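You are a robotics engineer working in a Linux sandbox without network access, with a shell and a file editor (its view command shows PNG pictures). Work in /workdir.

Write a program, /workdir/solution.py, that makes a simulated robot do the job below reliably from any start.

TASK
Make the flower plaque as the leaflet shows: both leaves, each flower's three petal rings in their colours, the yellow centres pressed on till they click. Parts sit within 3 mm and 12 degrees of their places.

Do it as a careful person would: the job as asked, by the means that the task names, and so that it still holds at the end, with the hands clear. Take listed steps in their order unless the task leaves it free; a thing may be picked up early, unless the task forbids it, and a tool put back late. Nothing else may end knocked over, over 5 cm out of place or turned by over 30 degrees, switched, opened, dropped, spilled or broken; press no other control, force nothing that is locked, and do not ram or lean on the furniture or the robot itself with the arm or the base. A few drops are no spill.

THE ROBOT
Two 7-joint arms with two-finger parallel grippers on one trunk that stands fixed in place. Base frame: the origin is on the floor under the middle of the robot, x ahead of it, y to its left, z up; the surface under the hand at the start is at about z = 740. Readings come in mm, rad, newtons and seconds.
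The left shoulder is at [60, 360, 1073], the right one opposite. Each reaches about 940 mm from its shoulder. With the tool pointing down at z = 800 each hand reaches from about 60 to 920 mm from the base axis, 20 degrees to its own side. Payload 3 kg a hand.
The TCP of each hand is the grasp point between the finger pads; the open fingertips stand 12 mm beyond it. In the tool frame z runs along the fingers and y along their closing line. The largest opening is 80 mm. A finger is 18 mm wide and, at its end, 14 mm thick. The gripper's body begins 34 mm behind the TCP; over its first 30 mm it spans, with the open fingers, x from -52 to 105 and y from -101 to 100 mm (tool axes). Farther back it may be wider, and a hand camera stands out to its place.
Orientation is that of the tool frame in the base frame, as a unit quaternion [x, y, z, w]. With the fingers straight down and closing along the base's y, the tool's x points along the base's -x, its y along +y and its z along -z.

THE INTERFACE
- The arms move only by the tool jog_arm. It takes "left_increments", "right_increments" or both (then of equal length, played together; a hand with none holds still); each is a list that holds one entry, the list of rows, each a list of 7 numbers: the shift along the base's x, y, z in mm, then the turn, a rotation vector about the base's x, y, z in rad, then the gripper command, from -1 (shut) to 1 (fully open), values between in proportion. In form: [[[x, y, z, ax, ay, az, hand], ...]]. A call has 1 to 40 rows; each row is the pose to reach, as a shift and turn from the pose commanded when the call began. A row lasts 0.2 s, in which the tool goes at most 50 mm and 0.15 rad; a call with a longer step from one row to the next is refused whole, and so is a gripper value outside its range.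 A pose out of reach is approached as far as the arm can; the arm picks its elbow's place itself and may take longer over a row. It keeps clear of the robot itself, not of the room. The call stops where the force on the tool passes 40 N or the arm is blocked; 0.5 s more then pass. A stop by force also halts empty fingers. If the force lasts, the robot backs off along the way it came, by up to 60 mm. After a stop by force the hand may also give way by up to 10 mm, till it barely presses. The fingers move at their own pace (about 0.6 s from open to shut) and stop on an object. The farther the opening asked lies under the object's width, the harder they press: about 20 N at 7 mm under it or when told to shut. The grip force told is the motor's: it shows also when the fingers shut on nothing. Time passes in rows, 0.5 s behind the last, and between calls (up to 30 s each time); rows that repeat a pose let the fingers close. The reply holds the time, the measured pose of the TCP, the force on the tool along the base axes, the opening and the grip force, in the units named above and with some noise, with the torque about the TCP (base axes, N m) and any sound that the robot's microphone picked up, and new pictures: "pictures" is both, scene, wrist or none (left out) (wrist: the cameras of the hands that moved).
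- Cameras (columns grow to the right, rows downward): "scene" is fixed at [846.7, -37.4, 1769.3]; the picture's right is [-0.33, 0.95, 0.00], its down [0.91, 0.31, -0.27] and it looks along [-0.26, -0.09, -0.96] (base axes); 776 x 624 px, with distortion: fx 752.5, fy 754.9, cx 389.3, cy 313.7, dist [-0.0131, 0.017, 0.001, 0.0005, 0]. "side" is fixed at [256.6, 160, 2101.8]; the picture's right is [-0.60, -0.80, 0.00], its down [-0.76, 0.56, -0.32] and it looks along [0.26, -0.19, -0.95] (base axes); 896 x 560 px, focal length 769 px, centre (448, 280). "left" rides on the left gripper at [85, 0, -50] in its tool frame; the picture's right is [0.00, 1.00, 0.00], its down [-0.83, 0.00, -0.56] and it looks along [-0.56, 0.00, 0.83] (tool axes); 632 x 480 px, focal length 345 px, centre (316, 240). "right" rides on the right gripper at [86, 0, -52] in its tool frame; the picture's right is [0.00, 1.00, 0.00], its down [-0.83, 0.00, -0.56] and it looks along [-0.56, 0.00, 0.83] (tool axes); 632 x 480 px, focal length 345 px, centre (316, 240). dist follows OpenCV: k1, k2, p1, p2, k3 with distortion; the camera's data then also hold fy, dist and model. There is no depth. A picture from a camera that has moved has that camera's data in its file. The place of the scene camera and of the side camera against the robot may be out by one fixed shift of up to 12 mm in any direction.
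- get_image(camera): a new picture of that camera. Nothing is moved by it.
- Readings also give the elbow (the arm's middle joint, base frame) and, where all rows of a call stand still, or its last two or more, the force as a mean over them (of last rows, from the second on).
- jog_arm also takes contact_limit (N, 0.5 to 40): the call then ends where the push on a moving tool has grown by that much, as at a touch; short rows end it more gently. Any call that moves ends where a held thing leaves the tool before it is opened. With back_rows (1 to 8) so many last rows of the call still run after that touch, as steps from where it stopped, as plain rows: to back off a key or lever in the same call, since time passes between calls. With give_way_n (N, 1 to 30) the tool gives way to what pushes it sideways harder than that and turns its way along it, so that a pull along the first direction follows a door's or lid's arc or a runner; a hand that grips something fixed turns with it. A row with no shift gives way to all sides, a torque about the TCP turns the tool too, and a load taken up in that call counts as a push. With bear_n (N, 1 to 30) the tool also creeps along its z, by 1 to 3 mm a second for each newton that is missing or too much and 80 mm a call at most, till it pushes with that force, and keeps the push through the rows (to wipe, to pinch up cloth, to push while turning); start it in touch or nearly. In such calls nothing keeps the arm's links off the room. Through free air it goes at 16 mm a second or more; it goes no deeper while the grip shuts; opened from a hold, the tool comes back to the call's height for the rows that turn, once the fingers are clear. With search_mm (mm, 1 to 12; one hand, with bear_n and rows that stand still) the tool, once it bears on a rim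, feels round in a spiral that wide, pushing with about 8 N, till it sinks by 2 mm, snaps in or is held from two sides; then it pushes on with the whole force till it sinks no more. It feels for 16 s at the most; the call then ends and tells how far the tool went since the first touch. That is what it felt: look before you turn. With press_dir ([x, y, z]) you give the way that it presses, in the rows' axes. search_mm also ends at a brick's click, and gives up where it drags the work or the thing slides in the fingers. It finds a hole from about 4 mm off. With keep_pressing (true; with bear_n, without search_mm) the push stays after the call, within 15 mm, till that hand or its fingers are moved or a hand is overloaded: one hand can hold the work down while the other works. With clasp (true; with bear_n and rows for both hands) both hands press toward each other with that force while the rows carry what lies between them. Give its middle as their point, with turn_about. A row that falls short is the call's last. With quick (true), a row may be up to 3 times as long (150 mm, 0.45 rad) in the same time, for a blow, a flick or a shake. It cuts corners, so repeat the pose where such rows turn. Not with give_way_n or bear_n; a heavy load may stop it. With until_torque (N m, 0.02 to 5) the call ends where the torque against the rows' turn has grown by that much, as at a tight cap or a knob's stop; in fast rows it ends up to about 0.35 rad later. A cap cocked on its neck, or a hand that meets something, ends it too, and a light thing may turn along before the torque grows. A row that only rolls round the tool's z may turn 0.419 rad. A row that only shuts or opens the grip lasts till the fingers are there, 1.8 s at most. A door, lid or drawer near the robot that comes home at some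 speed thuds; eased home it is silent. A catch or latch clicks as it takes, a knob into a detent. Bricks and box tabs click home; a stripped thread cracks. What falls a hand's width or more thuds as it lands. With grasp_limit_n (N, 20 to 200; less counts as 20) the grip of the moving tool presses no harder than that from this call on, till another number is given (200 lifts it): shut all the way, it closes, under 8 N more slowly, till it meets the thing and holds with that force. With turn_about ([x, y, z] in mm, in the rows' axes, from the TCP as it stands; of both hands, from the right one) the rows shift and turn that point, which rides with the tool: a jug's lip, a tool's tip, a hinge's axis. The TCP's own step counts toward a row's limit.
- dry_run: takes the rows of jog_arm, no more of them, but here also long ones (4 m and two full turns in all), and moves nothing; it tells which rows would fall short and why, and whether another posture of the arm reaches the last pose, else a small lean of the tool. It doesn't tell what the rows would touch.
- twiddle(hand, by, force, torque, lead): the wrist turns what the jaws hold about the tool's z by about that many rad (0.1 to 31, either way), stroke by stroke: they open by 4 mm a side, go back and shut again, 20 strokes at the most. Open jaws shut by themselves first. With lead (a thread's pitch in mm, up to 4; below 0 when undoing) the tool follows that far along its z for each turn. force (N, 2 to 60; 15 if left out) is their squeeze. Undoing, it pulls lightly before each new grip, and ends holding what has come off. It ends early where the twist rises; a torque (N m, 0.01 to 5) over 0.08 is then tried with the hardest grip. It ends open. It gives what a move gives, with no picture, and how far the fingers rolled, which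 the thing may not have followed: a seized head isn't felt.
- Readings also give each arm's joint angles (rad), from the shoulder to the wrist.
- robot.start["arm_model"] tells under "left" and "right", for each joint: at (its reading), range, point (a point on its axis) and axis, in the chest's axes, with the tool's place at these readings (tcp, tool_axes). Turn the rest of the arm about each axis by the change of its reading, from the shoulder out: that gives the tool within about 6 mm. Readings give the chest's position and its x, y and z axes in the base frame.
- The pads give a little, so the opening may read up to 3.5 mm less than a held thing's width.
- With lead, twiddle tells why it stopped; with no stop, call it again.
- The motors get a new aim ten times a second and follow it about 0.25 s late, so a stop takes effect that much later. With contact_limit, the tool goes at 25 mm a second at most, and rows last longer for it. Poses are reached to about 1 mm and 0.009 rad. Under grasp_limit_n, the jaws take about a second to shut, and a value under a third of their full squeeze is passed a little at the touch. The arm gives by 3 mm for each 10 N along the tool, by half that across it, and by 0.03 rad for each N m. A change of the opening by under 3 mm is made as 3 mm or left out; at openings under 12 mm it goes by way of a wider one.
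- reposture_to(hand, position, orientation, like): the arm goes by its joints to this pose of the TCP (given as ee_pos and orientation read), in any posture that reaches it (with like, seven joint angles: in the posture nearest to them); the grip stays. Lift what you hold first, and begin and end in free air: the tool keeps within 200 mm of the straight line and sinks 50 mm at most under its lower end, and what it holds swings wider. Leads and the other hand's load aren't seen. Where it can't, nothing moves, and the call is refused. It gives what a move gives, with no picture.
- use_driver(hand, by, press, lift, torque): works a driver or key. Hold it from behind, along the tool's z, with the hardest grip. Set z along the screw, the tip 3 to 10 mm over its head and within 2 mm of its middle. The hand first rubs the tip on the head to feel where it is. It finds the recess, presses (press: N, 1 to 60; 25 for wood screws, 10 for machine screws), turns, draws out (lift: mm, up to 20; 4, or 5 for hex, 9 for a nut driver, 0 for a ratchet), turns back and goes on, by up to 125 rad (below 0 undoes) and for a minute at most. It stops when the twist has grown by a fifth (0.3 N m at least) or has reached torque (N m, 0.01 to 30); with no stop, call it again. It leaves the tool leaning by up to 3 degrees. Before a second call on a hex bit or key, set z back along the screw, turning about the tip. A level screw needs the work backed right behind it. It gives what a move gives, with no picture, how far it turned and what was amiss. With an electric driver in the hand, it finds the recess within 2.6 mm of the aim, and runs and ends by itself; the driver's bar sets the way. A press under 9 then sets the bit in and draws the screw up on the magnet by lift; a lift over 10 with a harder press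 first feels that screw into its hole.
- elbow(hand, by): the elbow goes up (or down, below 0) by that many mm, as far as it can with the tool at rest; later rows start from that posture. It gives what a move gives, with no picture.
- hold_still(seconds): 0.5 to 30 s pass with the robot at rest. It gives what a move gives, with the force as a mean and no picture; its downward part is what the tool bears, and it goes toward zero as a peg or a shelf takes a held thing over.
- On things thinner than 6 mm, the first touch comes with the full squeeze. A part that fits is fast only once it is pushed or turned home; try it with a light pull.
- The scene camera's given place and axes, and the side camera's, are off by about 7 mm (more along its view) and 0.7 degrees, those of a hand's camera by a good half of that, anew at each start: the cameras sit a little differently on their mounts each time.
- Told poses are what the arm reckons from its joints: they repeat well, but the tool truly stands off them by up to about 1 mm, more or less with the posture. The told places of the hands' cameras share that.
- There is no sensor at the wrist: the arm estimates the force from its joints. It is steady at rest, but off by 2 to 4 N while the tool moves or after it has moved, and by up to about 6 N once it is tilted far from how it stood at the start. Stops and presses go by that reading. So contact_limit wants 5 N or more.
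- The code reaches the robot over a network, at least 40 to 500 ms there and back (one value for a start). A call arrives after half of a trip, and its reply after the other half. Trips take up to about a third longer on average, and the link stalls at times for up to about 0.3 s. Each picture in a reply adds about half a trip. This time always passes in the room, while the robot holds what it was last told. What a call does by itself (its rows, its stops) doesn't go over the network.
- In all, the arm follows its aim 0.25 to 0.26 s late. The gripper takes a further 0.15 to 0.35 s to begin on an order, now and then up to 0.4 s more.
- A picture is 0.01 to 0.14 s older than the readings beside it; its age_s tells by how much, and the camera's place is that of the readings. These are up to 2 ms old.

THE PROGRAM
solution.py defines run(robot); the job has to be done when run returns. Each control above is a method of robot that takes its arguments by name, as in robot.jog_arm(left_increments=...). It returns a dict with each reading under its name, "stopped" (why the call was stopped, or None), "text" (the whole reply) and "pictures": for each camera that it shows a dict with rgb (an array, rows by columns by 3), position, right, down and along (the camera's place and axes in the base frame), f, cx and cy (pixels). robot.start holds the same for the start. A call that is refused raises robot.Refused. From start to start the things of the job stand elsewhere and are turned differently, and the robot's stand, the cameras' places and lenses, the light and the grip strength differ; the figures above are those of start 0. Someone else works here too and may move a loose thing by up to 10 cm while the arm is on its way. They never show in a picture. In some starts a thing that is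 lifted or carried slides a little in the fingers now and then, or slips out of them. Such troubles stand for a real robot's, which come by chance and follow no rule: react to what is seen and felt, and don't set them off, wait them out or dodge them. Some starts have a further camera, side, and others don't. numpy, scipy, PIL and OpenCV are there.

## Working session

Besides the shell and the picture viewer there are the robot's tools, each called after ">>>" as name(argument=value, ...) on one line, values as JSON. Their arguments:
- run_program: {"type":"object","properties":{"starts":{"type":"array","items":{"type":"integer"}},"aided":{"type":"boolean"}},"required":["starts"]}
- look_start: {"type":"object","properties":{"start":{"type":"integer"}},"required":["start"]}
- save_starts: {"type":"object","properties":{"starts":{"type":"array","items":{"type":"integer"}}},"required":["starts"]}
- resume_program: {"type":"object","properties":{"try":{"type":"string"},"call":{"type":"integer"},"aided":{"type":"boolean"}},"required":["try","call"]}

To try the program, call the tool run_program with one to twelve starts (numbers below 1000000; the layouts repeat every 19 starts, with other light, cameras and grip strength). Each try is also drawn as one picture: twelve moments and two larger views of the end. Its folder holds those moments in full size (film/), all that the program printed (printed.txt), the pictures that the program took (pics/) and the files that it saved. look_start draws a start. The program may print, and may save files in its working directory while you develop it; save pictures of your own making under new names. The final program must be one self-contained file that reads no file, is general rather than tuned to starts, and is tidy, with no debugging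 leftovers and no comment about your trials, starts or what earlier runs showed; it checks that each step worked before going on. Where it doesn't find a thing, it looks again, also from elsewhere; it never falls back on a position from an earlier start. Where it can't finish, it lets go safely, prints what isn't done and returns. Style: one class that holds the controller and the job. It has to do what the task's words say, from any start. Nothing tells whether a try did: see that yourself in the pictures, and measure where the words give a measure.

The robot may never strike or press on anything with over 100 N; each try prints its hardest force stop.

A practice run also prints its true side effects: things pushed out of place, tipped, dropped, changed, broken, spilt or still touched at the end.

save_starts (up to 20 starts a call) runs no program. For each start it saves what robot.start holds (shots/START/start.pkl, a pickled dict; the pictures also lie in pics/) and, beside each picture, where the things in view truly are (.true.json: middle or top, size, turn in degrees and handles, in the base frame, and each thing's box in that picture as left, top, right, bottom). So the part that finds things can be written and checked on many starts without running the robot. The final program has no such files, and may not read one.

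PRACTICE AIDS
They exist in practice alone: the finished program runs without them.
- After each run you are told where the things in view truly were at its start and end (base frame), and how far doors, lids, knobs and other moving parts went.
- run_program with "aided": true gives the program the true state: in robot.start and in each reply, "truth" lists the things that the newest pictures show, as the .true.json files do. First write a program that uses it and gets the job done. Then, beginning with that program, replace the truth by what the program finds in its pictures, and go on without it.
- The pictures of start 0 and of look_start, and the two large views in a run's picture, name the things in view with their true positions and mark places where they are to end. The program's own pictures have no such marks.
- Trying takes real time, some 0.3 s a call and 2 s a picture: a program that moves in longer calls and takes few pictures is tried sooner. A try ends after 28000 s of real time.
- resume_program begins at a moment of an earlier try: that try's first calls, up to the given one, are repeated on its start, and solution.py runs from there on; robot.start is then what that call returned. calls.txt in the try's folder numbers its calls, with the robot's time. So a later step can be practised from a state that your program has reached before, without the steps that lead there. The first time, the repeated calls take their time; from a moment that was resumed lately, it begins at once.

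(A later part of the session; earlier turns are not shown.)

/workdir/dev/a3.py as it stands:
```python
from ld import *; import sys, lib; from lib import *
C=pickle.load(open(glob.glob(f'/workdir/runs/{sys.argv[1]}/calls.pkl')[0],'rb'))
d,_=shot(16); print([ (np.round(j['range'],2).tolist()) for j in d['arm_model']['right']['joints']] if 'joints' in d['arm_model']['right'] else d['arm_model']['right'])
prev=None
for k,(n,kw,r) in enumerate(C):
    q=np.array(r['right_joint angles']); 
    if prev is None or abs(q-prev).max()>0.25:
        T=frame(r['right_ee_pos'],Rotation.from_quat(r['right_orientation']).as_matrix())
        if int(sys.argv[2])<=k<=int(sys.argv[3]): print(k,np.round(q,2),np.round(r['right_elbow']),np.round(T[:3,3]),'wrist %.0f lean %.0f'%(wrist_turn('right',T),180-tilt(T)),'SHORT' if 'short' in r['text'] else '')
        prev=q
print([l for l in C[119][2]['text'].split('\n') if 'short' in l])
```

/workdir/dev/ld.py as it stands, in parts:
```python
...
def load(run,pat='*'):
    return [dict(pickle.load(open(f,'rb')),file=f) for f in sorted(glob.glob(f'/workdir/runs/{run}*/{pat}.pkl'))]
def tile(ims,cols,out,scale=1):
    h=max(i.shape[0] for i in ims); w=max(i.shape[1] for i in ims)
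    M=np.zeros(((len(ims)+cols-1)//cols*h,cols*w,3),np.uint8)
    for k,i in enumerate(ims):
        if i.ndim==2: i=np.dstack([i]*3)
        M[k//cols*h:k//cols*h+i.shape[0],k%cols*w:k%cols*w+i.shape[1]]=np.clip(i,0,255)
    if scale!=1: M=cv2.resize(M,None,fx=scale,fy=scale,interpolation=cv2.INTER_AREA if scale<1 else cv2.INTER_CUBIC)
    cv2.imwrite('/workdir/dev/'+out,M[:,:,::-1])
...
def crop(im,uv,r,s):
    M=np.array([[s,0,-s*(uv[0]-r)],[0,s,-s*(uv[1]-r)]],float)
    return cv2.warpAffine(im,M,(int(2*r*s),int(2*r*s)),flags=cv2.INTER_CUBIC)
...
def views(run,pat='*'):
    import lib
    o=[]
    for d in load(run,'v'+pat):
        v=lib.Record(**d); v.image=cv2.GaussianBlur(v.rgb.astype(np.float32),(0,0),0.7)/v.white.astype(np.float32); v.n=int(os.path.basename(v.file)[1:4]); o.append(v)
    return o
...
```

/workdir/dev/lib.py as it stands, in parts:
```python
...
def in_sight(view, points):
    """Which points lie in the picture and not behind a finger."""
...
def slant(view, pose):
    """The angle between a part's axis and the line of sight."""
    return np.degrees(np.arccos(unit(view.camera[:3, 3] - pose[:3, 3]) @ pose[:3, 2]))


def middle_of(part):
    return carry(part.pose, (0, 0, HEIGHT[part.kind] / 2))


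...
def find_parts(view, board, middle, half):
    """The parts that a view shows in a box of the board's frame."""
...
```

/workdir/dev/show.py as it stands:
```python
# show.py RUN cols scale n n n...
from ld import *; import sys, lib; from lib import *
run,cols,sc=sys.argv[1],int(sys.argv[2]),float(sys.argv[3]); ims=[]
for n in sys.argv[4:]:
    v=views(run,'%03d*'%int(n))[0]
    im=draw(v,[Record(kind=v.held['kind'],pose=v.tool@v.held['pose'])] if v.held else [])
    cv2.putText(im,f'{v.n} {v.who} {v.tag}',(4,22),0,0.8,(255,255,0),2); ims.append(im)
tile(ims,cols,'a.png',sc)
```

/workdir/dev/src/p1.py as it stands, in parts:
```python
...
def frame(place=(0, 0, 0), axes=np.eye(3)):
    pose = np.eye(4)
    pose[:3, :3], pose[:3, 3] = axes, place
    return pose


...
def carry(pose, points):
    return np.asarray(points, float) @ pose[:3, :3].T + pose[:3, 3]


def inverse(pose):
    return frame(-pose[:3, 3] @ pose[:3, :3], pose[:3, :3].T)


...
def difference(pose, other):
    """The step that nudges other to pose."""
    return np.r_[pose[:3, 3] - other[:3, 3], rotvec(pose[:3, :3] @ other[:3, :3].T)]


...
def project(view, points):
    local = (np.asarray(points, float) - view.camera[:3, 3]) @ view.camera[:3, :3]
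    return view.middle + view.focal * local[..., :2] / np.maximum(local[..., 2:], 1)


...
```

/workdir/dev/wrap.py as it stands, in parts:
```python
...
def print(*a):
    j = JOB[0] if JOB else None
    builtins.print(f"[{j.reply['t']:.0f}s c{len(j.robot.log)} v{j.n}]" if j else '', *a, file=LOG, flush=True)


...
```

View /workdir/dev/a.png

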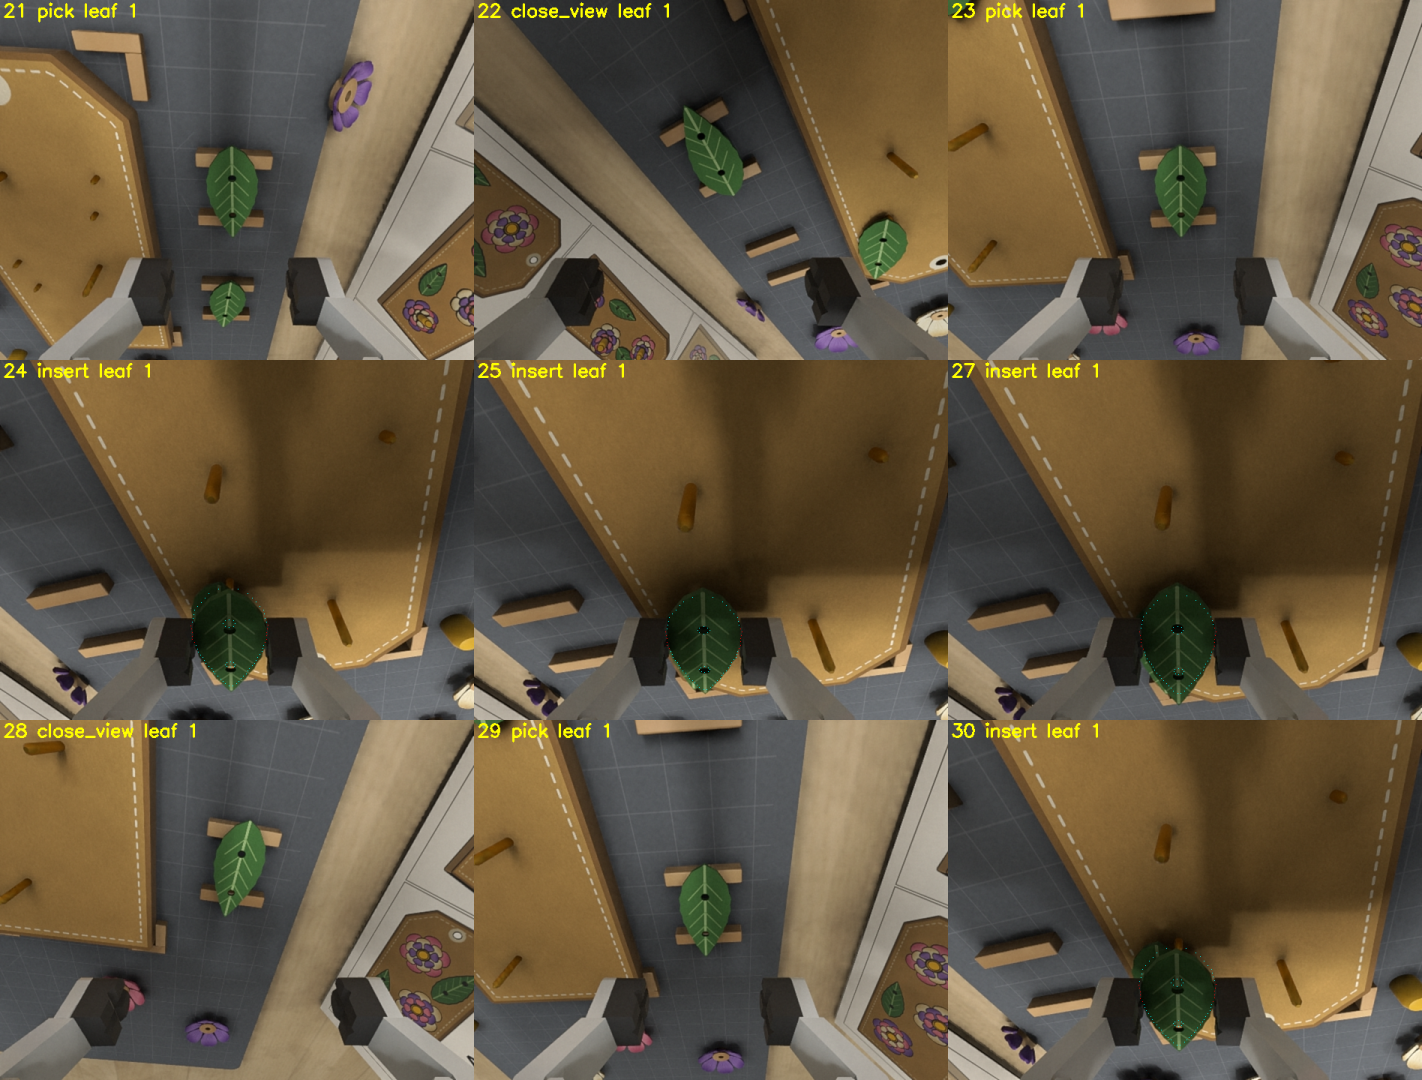

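```bash
cd /workdir/runs; sed -n '/== leaf 1/,$p' 011_start15/log.txt | grep -v -e elbow -e '  plaque' | cut -c1-150 | tail -n +53 | head -14;  echo; sed -n '/== leaf 1/,$p' 011_start17/log.txt | grep -v -e elbow -e '  plaque' -e hold -e truth -e contact -e '  left' | cut -c1-150 | head -40; echo; sed -n '/== leaf 2/,/== the large pink/p' 011_start6/log.txt | grep -v -e elbow -e '  plaque' | cut -c1-200; sed -n '/== the small pink/,/== the small cream/p' 011_start6/log.txt | grep -v -e elbow -e '  plaque' | cut -c1-150
```

```text
[314s c119 v45]   hold [-0.29  0.06 -0.49  0.59 -1.61 -0.57] m 0.69 [ 0.43  0.05 -2.   -0.18  0.9  -0.55] m 0.85 26.5
[314s c119 v45]   truth-est (tool axes) [0.24 0.   0.72] 6
[318s c121 v45]   left 2.4 gap 2.1 aim 0 0
[322s c124 v46] leaf 1: 0.4 mm and 0.4 degrees off its place, match 0.88
[322s c124 v46] == leaf 2
[443s c154 v69]   inspect None
[478s c165 v77] Stopped: it is nowhere to be seen. Not done: leaf 2, the large pink ring, the large cream ring, the large purple ring, the medium crea

[102s c31 v20] == leaf 1
[106s c32 v21]   inspect leaf None [717.62 -75.75 755.99] yaw -86.8 tilt 0.0 m 0.95 nv 1
[106s c32 v21]   grasp right cost 2.4 direct True room 6.8 jaws 44 lean 0 rel 0 wrist -156 spare 6
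[123s c38 v22]   picked 27.2 11.7
[123s c39 v22]     ! row 15 (right hand): the held thing left the tool [] [668.3, -78.5, 826.5] [1.6, 1.9, 0.1] 24.4
[126s c39 v22] leaf 1: the right arm was stopped on its way: stopped in row 15 (right hand): the held thing left the tool; the commanded pose is now t
[133s c43 v23]   inspect leaf None [ 717.71 -185.72  756.  ] yaw -93.7 tilt 0.0 m 0.93 nv 1
[133s c43 v23]   grasp right cost 1.4 direct True room 6.8 jaws 44 lean 0 rel 0 wrist -154 spare 8
[146s c48 v24]   picked 27.2 12.8
[191s c74 v33] leaf 1: it does not go on
[210s c83 v34]   inspect leaf None [ 717.29 -185.18  756.  ] yaw -94.0 tilt 0.0 m 0.93 nv 1
[210s c83 v34]   grasp right cost 0.9 direct True room 6.8 jaws 44 lean 0 rel 0 wrist -154 spare 8
[220s c88 v35]   picked 27.2 11.9
[244s c101 v39] leaf 1: 0.7 mm and 0.3 degrees off its place, match 0.86
[244s c101 v39] == leaf 2
[261s c105 v43]   inspect leaf None [700.88 -77.04 748.5 ] yaw 6.9 tilt 0.6 m 0.90 nv 2
[261s c105 v43] leaf 2: there is no room or reach to take it
[273s c109 v45]   inspect leaf None [701.03 -77.07 747.93] yaw 6.7 tilt 0.3 m 0.89 nv 2
[273s c109 v45] leaf 2: there is no room or reach to take it
[283s c112 v47]   inspect leaf None [700.9  -77.12 748.25] yaw 6.8 tilt 0.5 m 0.91 nv 2
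[283s c112 v47] leaf 2: there is no room or reach to take it
[293s c115 v49]   inspect leaf None [700.93 -77.28 748.33] yaw 6.8 tilt 0.8 m 0.91 nv 2
[293s c115 v49] leaf 2: there is no room or reach to take it
[302s c118 v51]   inspect leaf None [700.78 -77.1  747.96] yaw 6.8 tilt 0.4 m 0.91 nv 2
[302s c118 v51] leaf 2: there is no room or reach to take it
[313s c121 v53]   inspect leaf None [700.93 -77.12 747.99] yaw 6.8 tilt 0.6 m 0.91 nv 2
[313s c121 v53] leaf 2: there is no room or reach to take it
[322s c124 v55]   inspect leaf None [700.78 -77.07 748.4 ] yaw 6.8 tilt 0.5 m 0.87 nv 2
[322s c124 v55] leaf 2: there is no room or reach to take it
[333s c127 v57]   inspect leaf None [701.04 -77.11 747.92] yaw 6.8 tilt 0.7 m 0.91 nv 2
[333s c127 v57] leaf 2: there is no room or reach to take it
[342s c130 v59]   inspect leaf None [700.86 -77.22 747.92] yaw 6.8 tilt 0.4 m 0.91 nv 2
[342s c130 v59] leaf 2: there is no room or reach to take it
[352s c133 v61]   inspect leaf None [700.94 -77.11 748.13] yaw 6.7 tilt 0.7 m 0.90 nv 2
[352s c133 v61] leaf 2: there is no room or reach to take it
[362s c136 v63]   inspect leaf None [700.97 -77.19 748.22] yaw 6.7 tilt 0.7 m 0.90 nv 2
[362s c136 v63] leaf 2: there is no room or reach to take it
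[372s c139 v65]   inspect leaf None [701.02 -77.13 748.3 ] yaw 6.9 tilt 0.8 m 0.88 nv 2
[372s c139 v65] leaf 2: there is no room or reach to take it
[382s c142 v67]   inspect leaf None [700.88 -77.08 747.79] yaw 6.8 tilt 0.4 m 0.91 nv 2

[146s c40 v24] == leaf 2
[149s c41 v25]   inspect leaf None [ 767.71 -184.56  756.09] yaw -94.0 tilt 0.0 m 0.95 nv 1
[149s c41 v25]   grasp right cost 0.1 direct True room 6.8 jaws 44 lean 0 rel 0 wrist 27 spare 69
[161s c46 v26]   picked 26.9 16.5
[161s c47 v26]     ! row 11 (right hand): the held thing left the tool [] [704.0, -166.0, 826.9] [1.8, -0.1, -1.8] 22.0
[164s c47 v26] leaf 2: the right arm was stopped on its way: stopped in row 11 (right hand): the held thing left the tool; the commanded pose is now the measured one
[179s c52 v28]   inspect leaf None [ 695.8  -174.05  760.1 ] yaw -160.0 tilt 0.0 m 0.87 nv 1
[179s c52 v28]   grasp right cost 13.5 direct True room 0.9 jaws 44 lean 0 rel 0 wrist 139 spare 23
[188s c56 v29]     ! row 1 (right hand): the force on the tool passed its limit at 40 N (the readings are from  [] [700.9, -172.1, 771.9] [0.2, 0.8, -0.2] 28.3
[191s c57 v29] leaf 2: it is not between the fingers
[203s c62 v31]   inspect leaf None [ 696.63 -173.78  760.1 ] yaw -160.0 tilt 0.0 m 0.91 nv 1
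[203s c62 v31]   grasp right cost 15.0 direct True room 0.9 jaws 38 lean 0 rel 0 wrist -41 spare 121
[218s c67 v32]   picked 26.9 15.9
[222s c68 v33]   hold [-0.13  0.24 -0.08  0.33 -0.05  0.16] m 0.92 [-0.18  0.24 -0.06  0.6  -0.06  0.1 ] m 0.93 26.9
[222s c68 v33]   truth-est (tool axes) [0.02 0.14 0.19] 0
[227s c70 v33]   left 0.6 gap 0.8 aim 0 0
[232s c73 v34] leaf 2: 0.6 mm and 1.9 degrees off its place, match 0.86
[232s c73 v34] == the large pink ring
[453s c161 v64] == the small pink ring
[456s c162 v65]   inspect small pink [553.53   6.23 751.24] yaw 40.7 tilt 0.0 m 0.95 nv 1
[456s c162 v65]   grasp right cost 0.0 direct True room 3.7 jaws 47 lean 0 rel 0 wrist 19 spare 143
[467s c167 v66]   picked 29.7 32.9
[467s c168 v66]     ! row 4 (right hand): the held thing left the tool [] [625.8, -75.2, 826.9] [0.9, 0.9, -0.7] 19.9
[469s c168 v66] the small pink ring: the right arm was stopped on its way: stopped in row 4 (right hand): the held thing left the tool; the commanded 
[489s c174 v69]   inspect small pink [589.32 -34.98 751.38] yaw 40.3 tilt 0.7 m 0.93 nv 2
[489s c174 v69]   grasp right cost 2.3 direct True room 3.3 jaws 47 lean 1 rel 0 wrist 104 spare 58
[502s c179 v70]   picked 31.5 31.6
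[505s c180 v71]   hold [-0.2   0.23 -0.24 -0.4  -1.18 -0.18] m 0.80 [ 0.06  0.29 -0.59 -0.66  0.2   0.08] m 0.88 31.5
[505s c180 v71]   truth-est (tool axes) [ 0.2   0.25 -0.56] 1
[510s c182 v71]   left 3.4 gap 2.9 aim 0 0
[515s c185 v72] the small pink ring: 0.3 mm and 0.4 degrees off its place, match 0.93
[515s c185 v72] == the small cream ring
```

```bash
cd /workdir/dev; python show.py 011_start17 3 0.6 22 24 33 34 35 44; mv a.png b.png; python show.py 011_start6 3 0.6 26 27 28; python -c "
import cv2,numpy as np
cv2.imwrite('a.png',np.vstack([cv2.imread('b.png'),cv2.imread('a.png')]))"
```

```text
(no output)
```

View /workdir/dev/a.png

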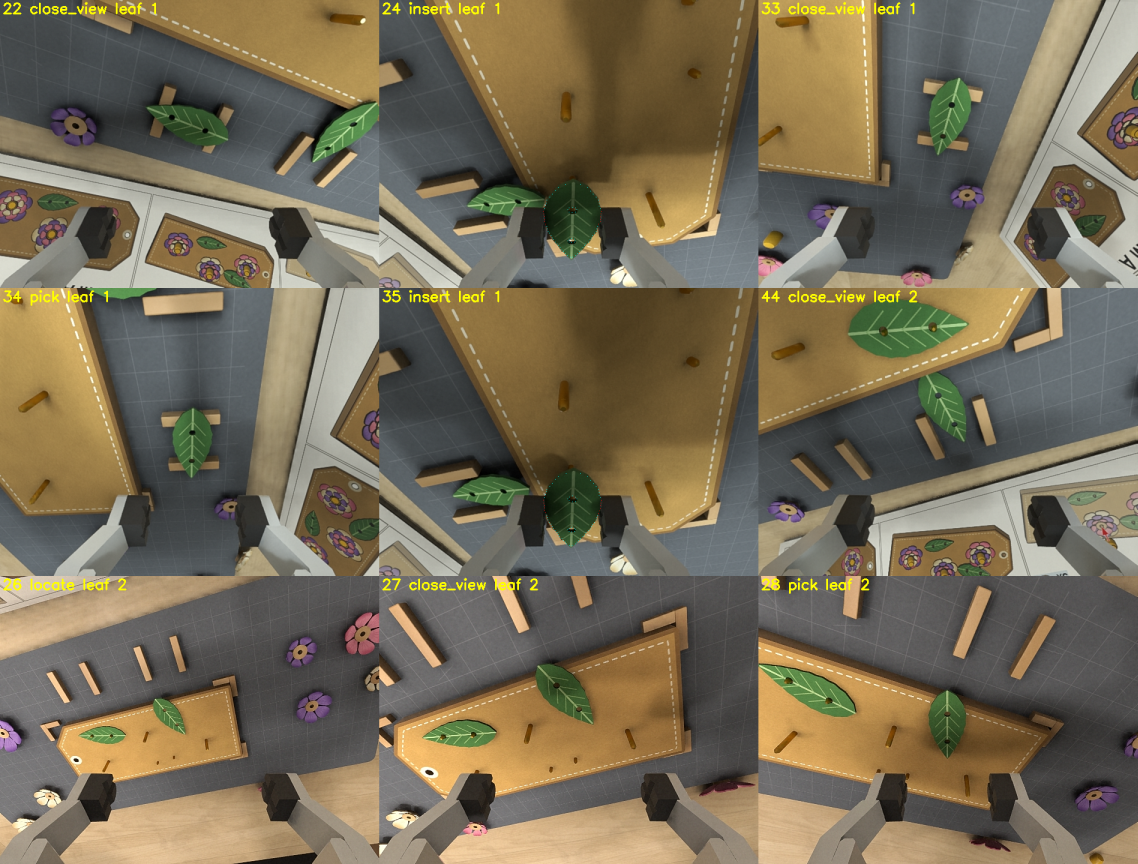

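```bash
cd /workdir/dev; cat > a6.py <<'E'
from ld import *; import lib; from lib import *
ims=[]
for v in views('011_start15'):
    if v.n<46: continue
    X=np.array([717,-187,757.]); u=project(v,X)
    if in_sight(v,X[None])[0] and slant(v,frame(X))<58:
        ps=find_parts(v,v.board,carry(inverse(v.board),X)[:2],(60,60))
        pa=find_parts(v,v.board,(0,-70),(480,250))
        print(v.n,v.who,round(slant(v,frame(X))),[(p.kind,round(p.match,2),middle_of(p).round()) for p in ps if p.kind=='leaf'],[(round(p.match,2),middle_of(p).round()) for p in pa if p.kind=='leaf'],difference(v.plaque,v.board).round(2))
        ims.append(crop(v.rgb,u,80,1.5))
tile(ims[:10],5,'a.png')
E
python a6.py
```

```text
46 locate 46 [] [(np.float64(0.8), array([639., -76., 764.]))] [-1.79  1.65  0.    0.    0.    0.01]
48 locate 15 [] [(np.float64(0.82), array([645., -77., 764.]))] [-1.79  1.65  0.    0.    0.    0.01]
49 locate 35 [] [(np.float64(0.85), array([645., -73., 765.]))] [-1.79  1.65  0.    0.    0.    0.01]
50 locate 55 [] [] [-1.79  1.65  0.    0.    0.    0.01]
52 locate 46 [] [] [-1.79  1.65  0.    0.    0.    0.01]
59 locate 49 [] [] [-1.79  1.65  0.    0.    0.    0.01]
60 locate 38 [] [(np.float64(0.83), array([640., -78., 764.]))] [-1.79  1.65  0.    0.    0.    0.01]
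61 locate 36 [] [(np.float64(0.9), array([640., -75., 764.]))] [-1.79  1.65  0.    0.    0.    0.01]
63 locate 43 [] [] [-1.79  1.65  0.    0.    0.    0.01]
64 locate 19 [] [(np.float64(0.83), array([644., -78., 765.]))] [-1.79  1.65  0.    0.    0.    0.01]
65 locate 14 [] [(np.float64(0.86), array([644., -75., 764.]))] [-1.79  1.65  0.    0.    0.    0.01]
67 close_view 54 [] [(np.float64(0.87), array([639., -74., 763.]))] [-1.79  1.65  0.    0.    0.    0.01]
71 locate 47 [] [(np.float64(0.83), array([639., -72., 765.]))] [-1.79  1.65  0.    0.    0.    0.01]
74 locate 40 [] [(np.float64(0.83), array([643., -73., 764.]))] [-1.79  1.65  0.    0.    0.    0.01]
75 locate 55 [] [(np.float64(0.77), array([643., -70., 763.]))] [-1.79  1.65  0.    0.    0.    0.01]
```

View /workdir/dev/a.png

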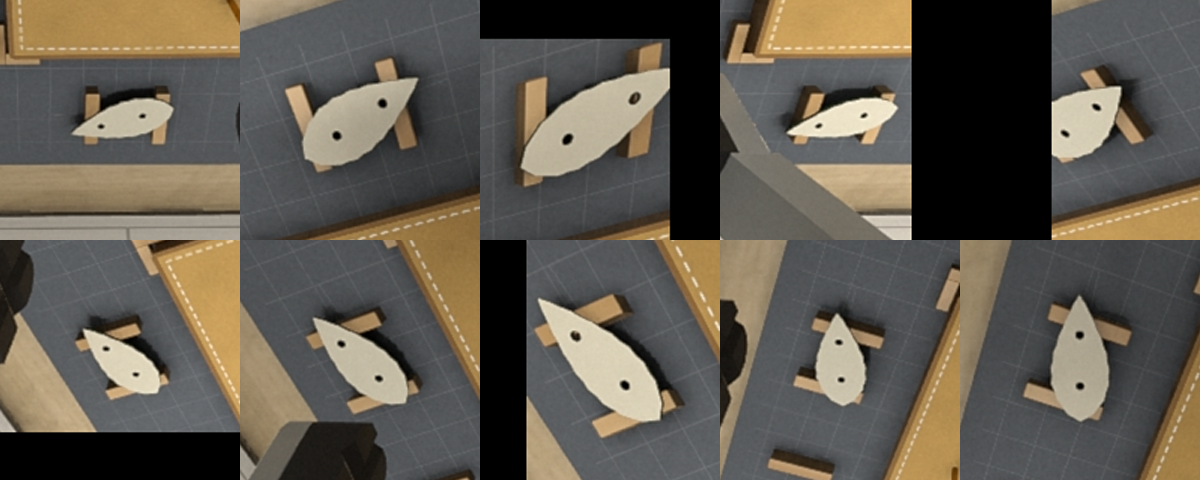

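```bash
cd /workdir/dev; python a3.py 011_start4 22 40 2>&1 | grep -v "^{" | head -12; python a3.py 011_start5 108 122 2>&1 | grep -v "^{" | head; grep -A3 "medium purple" ../runs/011_start5/log.txt | grep -e grasp -e inspect | cut -c1-150; python - <<'E'
import pickle
C=pickle.load(open('/workdir/runs/011_start4/calls.pkl','rb'))
print(C[28][2]['text'][:1500])
C=pickle.load(open('/workdir/runs/011_start6/calls.pkl','rb'))
for k in 53,54,55: print(C[k][1],C[k][2]['right_ee_pos'],C[k][2]['right_ft_force'],C[k][2]['stopped'])
E
```

```text
22 [ 0.14  0.66  0.44  1.51 -0.2   1.18  0.61] [ 305. -289. 1278.] [648. -31. 935.] wrist -74 lean 10 
23 [ 0.15  1.1   0.7   0.85 -0.71  1.3  -2.19] [ 359. -261. 1160.] [781.  -7. 942.] wrist 94 lean 5 
24 [ 0.29  1.02  0.36  0.87 -0.39  1.23 -2.28] [ 348. -243. 1173.] [780.  -7. 942.] wrist 94 lean 5 
25 [-0.03  0.74  0.34  1.38 -0.32  1.   -2.5 ] [ 330. -342. 1255.] [ 790. -207.  942.] wrist 108 lean 5 
26 [-0.31  0.67  0.32  1.48 -0.27  0.94 -2.8 ] [ 314. -415. 1271.] [ 790. -407.  942.] wrist 124 lean 5 
27 [ 0.16  0.94  0.3   1.35 -0.52  0.69 -2.45] [ 354. -287. 1195.] [786. -72. 836.] wrist 113 lean 15 
28 [ 0.41  1.34  0.02  0.5  -0.16  1.41 -1.14] [ 359. -230. 1066.] [792. -71. 834.] wrist 25 lean 10 SHORT
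Traceback (most recent call last):
  File "/workdir/dev/a3.py", line 11, in <module>
    print([l for l in C[119][2]['text'].split('\n') if 'short' in l])
                      ~^^^^^
IndexError: list index out of range
110 [ 0.7   0.25 -0.26  2.48  0.15  0.43 -0.39] [ 191. -276. 1360.] [ 492. -165.  837.] wrist -29 lean 0 
111 [ 1.47  0.33 -0.92  2.61  0.04  0.26  1.24] [ 141. -219. 1356.] [ 474. -170.  839.] wrist -110 lean 15 
113 [ 1.55  0.68 -0.99  2.82 -0.3  -0.57  1.22] [ 134. -128. 1290.] [ 445. -175.  808.] wrist -77 lean 33 
115 [ 1.3   0.65 -0.72  2.75 -0.06 -0.57  0.96] [ 178. -143. 1287.] [ 462. -175.  786.] wrist -77 lean 33 SHORT
118 [ 0.9   0.26 -0.46  2.49  0.27  0.43  0.55] [ 183. -264. 1360.] [ 494. -179.  838.] wrist -88 lean 0 
119 [ 0.16  0.19  0.3   2.63  0.72  0.14 -1.3 ] [ 192. -313. 1368.] [ 477. -181.  838.] wrist -8 lean 15 
120 [ 0.71  0.26 -0.21  2.6  -2.43  0.44 -0.11] [ 191. -270. 1358.] [ 438. -174.  802.] wrist 102 lean 41 
[]
[307s c112 v50]   inspect medium purple [ 480.33 -173.89  750.36] yaw 32.7 tilt 41.0 m 0.94 nv 2
[307s c112 v50]   grasp right cost 4.5 direct True room 3.9 jaws 51 lean 33 rel 8 wrist -76 spare 86
[325s c120 v53]   inspect medium purple [ 480.54 -173.88  750.39] yaw 32.7 tilt 41.1 m 0.93 nv 2
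[325s c120 v53]   grasp right cost 4.6 direct True room 3.9 jaws 51 lean 41 rel 0 wrist 104 spare 58
[360s c133 v58]   inspect medium pink [ 473.12 -508.56  745.65] yaw 59.0 tilt 6.0 m 0.96 nv 2
[360s c133 v58]   grasp right cost 0.4 direct True room 2.9 jaws 57 lean 6 rel 0 wrist -26 spare 136
t: 110.2
left_ee_pos: [420.1, 499.8, 1040.0]
left_orientation: [0.0, 1.0, -0.002, -0.001]
left_ft_force: [-0.4, 1.0, -0.6]
left_ft_torque: [-0.21, -0.05, 0.01]
left_opening: 79.9
left_gripper_force: 0.0
left_joint angles: [-0.358, -0.459, -0.012, 2.621, -0.003, 0.981, -0.367]
left_elbow: [-1.9, 337.8, 1392.9]
right_ee_pos: [791.9, -71.1, 834.0]
right_orientation: [0.711, -0.698, 0.049, 0.072]
right_ft_force: [0.5, 0.1, -1.1]
right_ft_torque: [-0.15, 0.03, 0.01]
right_opening: 44.0
right_gripper_force: 0.1
right_joint angles: [0.407, 1.335, 0.016, 0.497, -0.164, 1.408, -1.143]
right_elbow: [359.1, -230.0, 1066.1]
right hand out of reach, approached as far as the arm can: row 14 (row 14: the arm is stretched; short by 3.0 mm and 0.122 rad)
right joints allow a turn about the tool's z of: [3.316, -2.443]
chest position: [0.1, -0.1, 1073.1]
chest axes: [[1.0, 0.0, 0.0], [0.0, 1.0, 0.0], [0.0, 0.0, 1.0]]
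{'pictures': 'none'} [700.7, -172.1, 797.7] [-0.1, 0.3, 0.6] None
{'pictures': 'none', 'contact_limit': 6} [700.7, -172.2, 771.8] [-0.9, 0.1, 4.2] None
{'pictures': 'none'} [700.9, -172.1, 771.9] [0.2, 0.8, -0.2] stopped in row 1 (right hand): the force on the tool passed its limit at 40 N (the readings are from after the stop); the commanded pose is now the measured one
```

```bash
cd /workdir/dev; cat > hs.py <<'E'
import glob,re,sys,numpy as np
for d in sorted(sum([glob.glob(f'/workdir/runs/{p}*') for p in sys.argv[1:]],[])):
    out=[];tag='';first=False
    for l in open(d+'/log.txt'):
        if '==' in l: tag=l.split('== ')[1].strip().replace('the ','').replace(' ring','')
        if 'picked' in l: first=True
        if 'left the tool' in l and '!' in l: out.append(f'{tag}: SLIP')
        if ' hold ' in l and first:
            first=False
            m=re.findall(r'\[([^\[\]]*)\] m ([\d.]+)',l); s=np.array(m[1][0].split(),float)
            if np.hypot(s[0],s[2])>1.3 or abs(s[4])>3: out.append(f'{tag}: {s[0]:.1f} {s[2]:.1f} p{s[4]:.0f} ({m[0][1]}/{m[1][1]})')
    print(d.split('/')[-1],out)
E
python hs.py 009 010 011; python - <<'E'
import pickle
C=pickle.load(open('/workdir/runs/011_start6/calls.pkl','rb'))
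for k in 63,64,65,66: print(C[k][1],C[k][2]['right_ee_pos'],C[k][2]['right_ft_force'],C[k][2]['stopped'])
E
```

```text
009_start10 ['leaf 2: 3.6 -0.5 p-0 (0.50/0.92)', 'small cream: SLIP', 'small cream: 0.5 -1.9 p-2 (0.84/0.90)', 'centre 1: -2.6 1.1 p-1 (0.80/0.94)', 'centre 2: -3.4 2.0 p-1 (0.73/0.94)', 'centre 3: -2.6 1.6 p-1 (0.81/0.92)']
010_start0 ['leaf 1: 1.1 -0.8 p-1 (0.77/0.83)', 'small pink: -0.1 0.1 p-5 (0.83/0.87)']
010_start16 []
010_start5 ['leaf 1: 1.7 -0.8 p-1 (0.82/0.84)', 'small pink: -1.5 0.8 p-3 (0.89/0.80)']
010_start9 ['small pink: -1.5 0.5 p-3 (0.90/0.82)']
011_start14 []
011_start15 ['leaf 1: SLIP', 'leaf 1: -2.7 -0.6 p1 (0.63/0.90)', 'leaf 1: -2.9 -0.9 p1 (0.42/0.89)', 'leaf 1: SLIP', 'leaf 1: 0.2 -1.3 p1 (0.63/0.78)', 'leaf 1: 0.4 -2.0 p1 (0.69/0.85)']
011_start16 []
011_start17 ['leaf 1: SLIP', 'leaf 1: 0.7 -1.2 p0 (0.83/0.86)', 'leaf 1: 1.2 -0.5 p-1 (0.81/0.83)']
011_start2 ['small purple: -0.6 1.6 p-3 (0.76/0.83)']
011_start4 []
011_start5 ['large cream: -2.6 -3.1 p1 (0.44/0.64)', 'small purple: -0.9 -0.1 p-4 (0.77/0.80)', 'small pink: -1.1 0.9 p-3 (0.90/0.80)']
011_start6 ['leaf 2: SLIP', 'small pink: SLIP', 'centre 2: 4.7 -5.0 p-4 (0.87/0.84)']
{'pictures': 'none'} [701.0, -171.6, 797.7] [0.8, 0.4, 0.1] None
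{'pictures': 'none', 'contact_limit': 6} [701.7, -172.3, 771.8] [0.8, -0.6, 4.5] None
{'pictures': 'none'} [701.8, -172.0, 771.9] [0.2, -0.8, 6.1] None
{'pictures': 'none'} [701.5, -172.2, 793.8] [1.4, 0.7, -1.2] None
```

```bash
cd /workdir/dev; ls; ls src; wc -l src/*; cat mk.sh; cat wrap.py; cat ed.py; cat ev.sh
```

```text
a.png
a1.py
a2.py
a3.py
a4.py
a5.py
a6.py
b.png
ba.pkl
ba1.py
ba2.py
ba3.py
base.py
c1.py
cal0.py
e1.py
e2.py
e3.py
ed.py
ev.sh
hs.py
ld.py
lib.py
m1.png
m2.png
m3.png
m4.png
misc.py
mk.sh
mont.py
none.py
obs.pkl
ringfit.py
show.py
src
t1.py
t2.py
t3.py
t4.py
t5.py
t6.py
wrap.py
p1.py
p2.py
p3.py
p4.py
p5.py
  175 src/p1.py
   99 src/p2.py
  263 src/p3.py
  147 src/p4.py
  571 src/p5.py
 1255 total
#!/bin/sh
cd /workdir/dev; cat src/p1.py src/p2.py src/p3.py src/p4.py src/p5.py > lib.py
[ -n "$1" ] && cat lib.py wrap.py $1 > ../solution.py
true


# ======================= development wrapper =======================
import pickle, time, traceback, inspect, builtins
np.set_printoptions(precision=2, suppress=True, linewidth=200)
LOG = open('log.txt', 'w')
JOB = []


def print(*a):
    j = JOB[0] if JOB else None
    builtins.print(f"[{j.reply['t']:.0f}s c{len(j.robot.log)} v{j.n}]" if j else '', *a, file=LOG, flush=True)


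class Spy:
    def __init__(s, robot):
        s.r = robot; s.start = robot.start; s.Refused = robot.Refused; s.log = []; s.now = robot.start.get('truth')

    def __getattr__(s, name):
        def call(**kw):
            r = getattr(s.r, name)(**kw)
            s.now = r.get('truth') or s.now
            s.log.append((name, {k: v for k, v in kw.items() if 'incr' not in k}, {k: v for k, v in r.items() if k not in ('pictures',)}))
            extra = [l for l in r['text'].split('\n') if l.startswith('heard') or 'short' in l]
            h = 'left' if 'left_increments' in kw else 'right'
            if name == 'elbow':
                h = kw['hand']; b = s.log[-2][2]
                print('    elbow', h, np.round(b[h + '_joint angles'][2], 2), '->', np.round(r[h + '_joint angles'][2], 2), 'dt %.1f' % (r['t'] - b['t']), 'moved', np.array(r[h + '_ee_pos']) - b[h + '_ee_pos'], r['text'].split('\n')[0][:80])
            if r['stopped'] or extra: print('    !', (r['stopped'] or '').replace('stopped in ', '').replace('the force on the tool changed by as much as was asked', 'contact').split(';')[0][:90], extra, r.get(h + '_ee_pos'), r.get(h + '_ft_force'), r.get(h + '_opening'))
            return r
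        return call


def desc(p):
    return f"{p.kind} {p.colour} {middle_of(p)} yaw {heading(p.pose):.1f} tilt {tilt(p.pose):.1f} m {p.match:.2f} nv {len(p.views)}" if p else 'None'


def hdesc(T, ref):
    return f"{difference(T, ref) * [1, 1, 1, 57.3, 57.3, 57.3]}"


class Dev(PlaqueMaker):
    n = 0; tag = ''

    def view(s, hand):
        v = PlaqueMaker.view(s, hand)
        pic = (s.reply.get('pictures') or {}).get(hand)
        who = [f.function for f in inspect.stack()[1:5] if f.function != 'look_from'][0]
        d = dict(vars(v)); d['image'] = None
        d.update(rgb=pic['rgb'] if pic else np.clip(v.image * s.white[hand], 0, 255).astype(np.uint8), white=s.white[hand].copy(), plaque=s.plaque, board=s.board, truth=s.robot.now, who=who, tag=s.tag, t=s.reply['t'], call=len(s.robot.log),
                 held=dict(vars(s.held)) if s.held else None, done=[vars(x) for x in s.done])
        pickle.dump(d, open(f'v{s.n:03d}_{who}.pkl', 'wb')); v.n = s.n; s.n += 1
        return v

    def calibrate(s, hand, *a):
        PlaqueMaker.calibrate(s, hand, *a)
        print('calib', hand, s.mount[hand][:3, 3], s.white[hand], s.plaque[:3, 3], heading(s.plaque))

    def add(s, step):
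        if not s.done:
            for p in s.loose: print('  survey', desc(p))
        s.tag = step.name; print('==', step.name)
        PlaqueMaker.add(s, step)

    def inspect(s, part):
        p = PlaqueMaker.inspect(s, part); print('  inspect', desc(p)); return p

    def plan_grasp(s, part, step):
        g = PlaqueMaker.plan_grasp(s, part, step); T = part.pose @ g.way
        print(f'  grasp {g.hand} cost {g.cost:.1f} direct {g.direct} room {g.room:.1f} jaws {g.jaws} lean {180 - tilt(T):.0f} rel {180 - tilt(g.way):.0f} wrist {wrist_turn(g.hand, T):.0f} spare {spare_reach(g.hand, T):.0f}')
        return g

    def pick(s, part, step):
        r = PlaqueMaker.pick(s, part, step); h = s.held.hand
        print('  picked', s.reply[h + '_opening'], s.reply[h + '_gripper_force']); return r

    def plan_set_down(s):
        T = PlaqueMaker.plan_set_down(s); P = T @ s.held.pose
        print(f'  set down at {P[:3, 3]} tilt {tilt(P):.0f} lean {180 - tilt(T):.0f}'); return T

    def measure_hold(s, view):
        before = s.held.pose
        try: PlaqueMaker.measure_hold(s, view)
        finally:
            if hasattr(s, 'note'):
                print('  hold', *[f'{hdesc(inverse(view.tool) @ f.pose, before)} m {f.match:.2f}' for f in s.note], s.reply['right_opening'])
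                del s.note
        pl = fit_plaque(view, s.plaque)
        print('  plaque', None if pl is None else hdesc(pl, s.plaque))
        if s.robot.now:
            P = Record(kind=s.held.kind, pose=view.tool @ s.held.pose); m = middle_of(P)
            t = min(s.robot.now, key=lambda t: norm(np.array(t['centre']) - m))
            print('  truth-est (tool axes)', (np.array(t['centre']) - m - UP * (760 - s.board[2, 3])) @ view.tool[:3, :3], t.get('tilt'))


def run(robot):
    j = Dev(Spy(robot)); JOB.append(j); t0 = time.time()
    try:
        globals().get('custom', Dev.make)(j)
    except Exception:
        print(traceback.format_exc()); builtins.print(traceback.format_exc())
    builtins.print('steps done', len(j.done), 'real', round(time.time() - t0), 'cpu', round(time.process_time()))
    pickle.dump(j.robot.log, open('calls.pkl', 'wb'))
def sub(f,a,b,n=1):
    f='/workdir/dev/'+f
    s=open(f).read(); assert s.count(a)>=1,(f,a); assert n==0 or s.count(a)==n,(f,a,s.count(a)); open(f,'w').write(s.replace(a,b))
#!/bin/sh
# notable events of the runs with this prefix
for d in /workdir/runs/$1*; do echo "---- $(basename $d)"; grep -v -e elbow -e survey -e '  plaque' -e calib -e 'heard: snap' -e 'off its place' -e truth-est $d/log.txt | grep -e '!' -e ': ' -e 'set down' -e 'aim [^0]' -e 'aim 0 [^0]' -e 'made' -e 'Error' | cut -c1-150 | head -${2:-25}; done
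```

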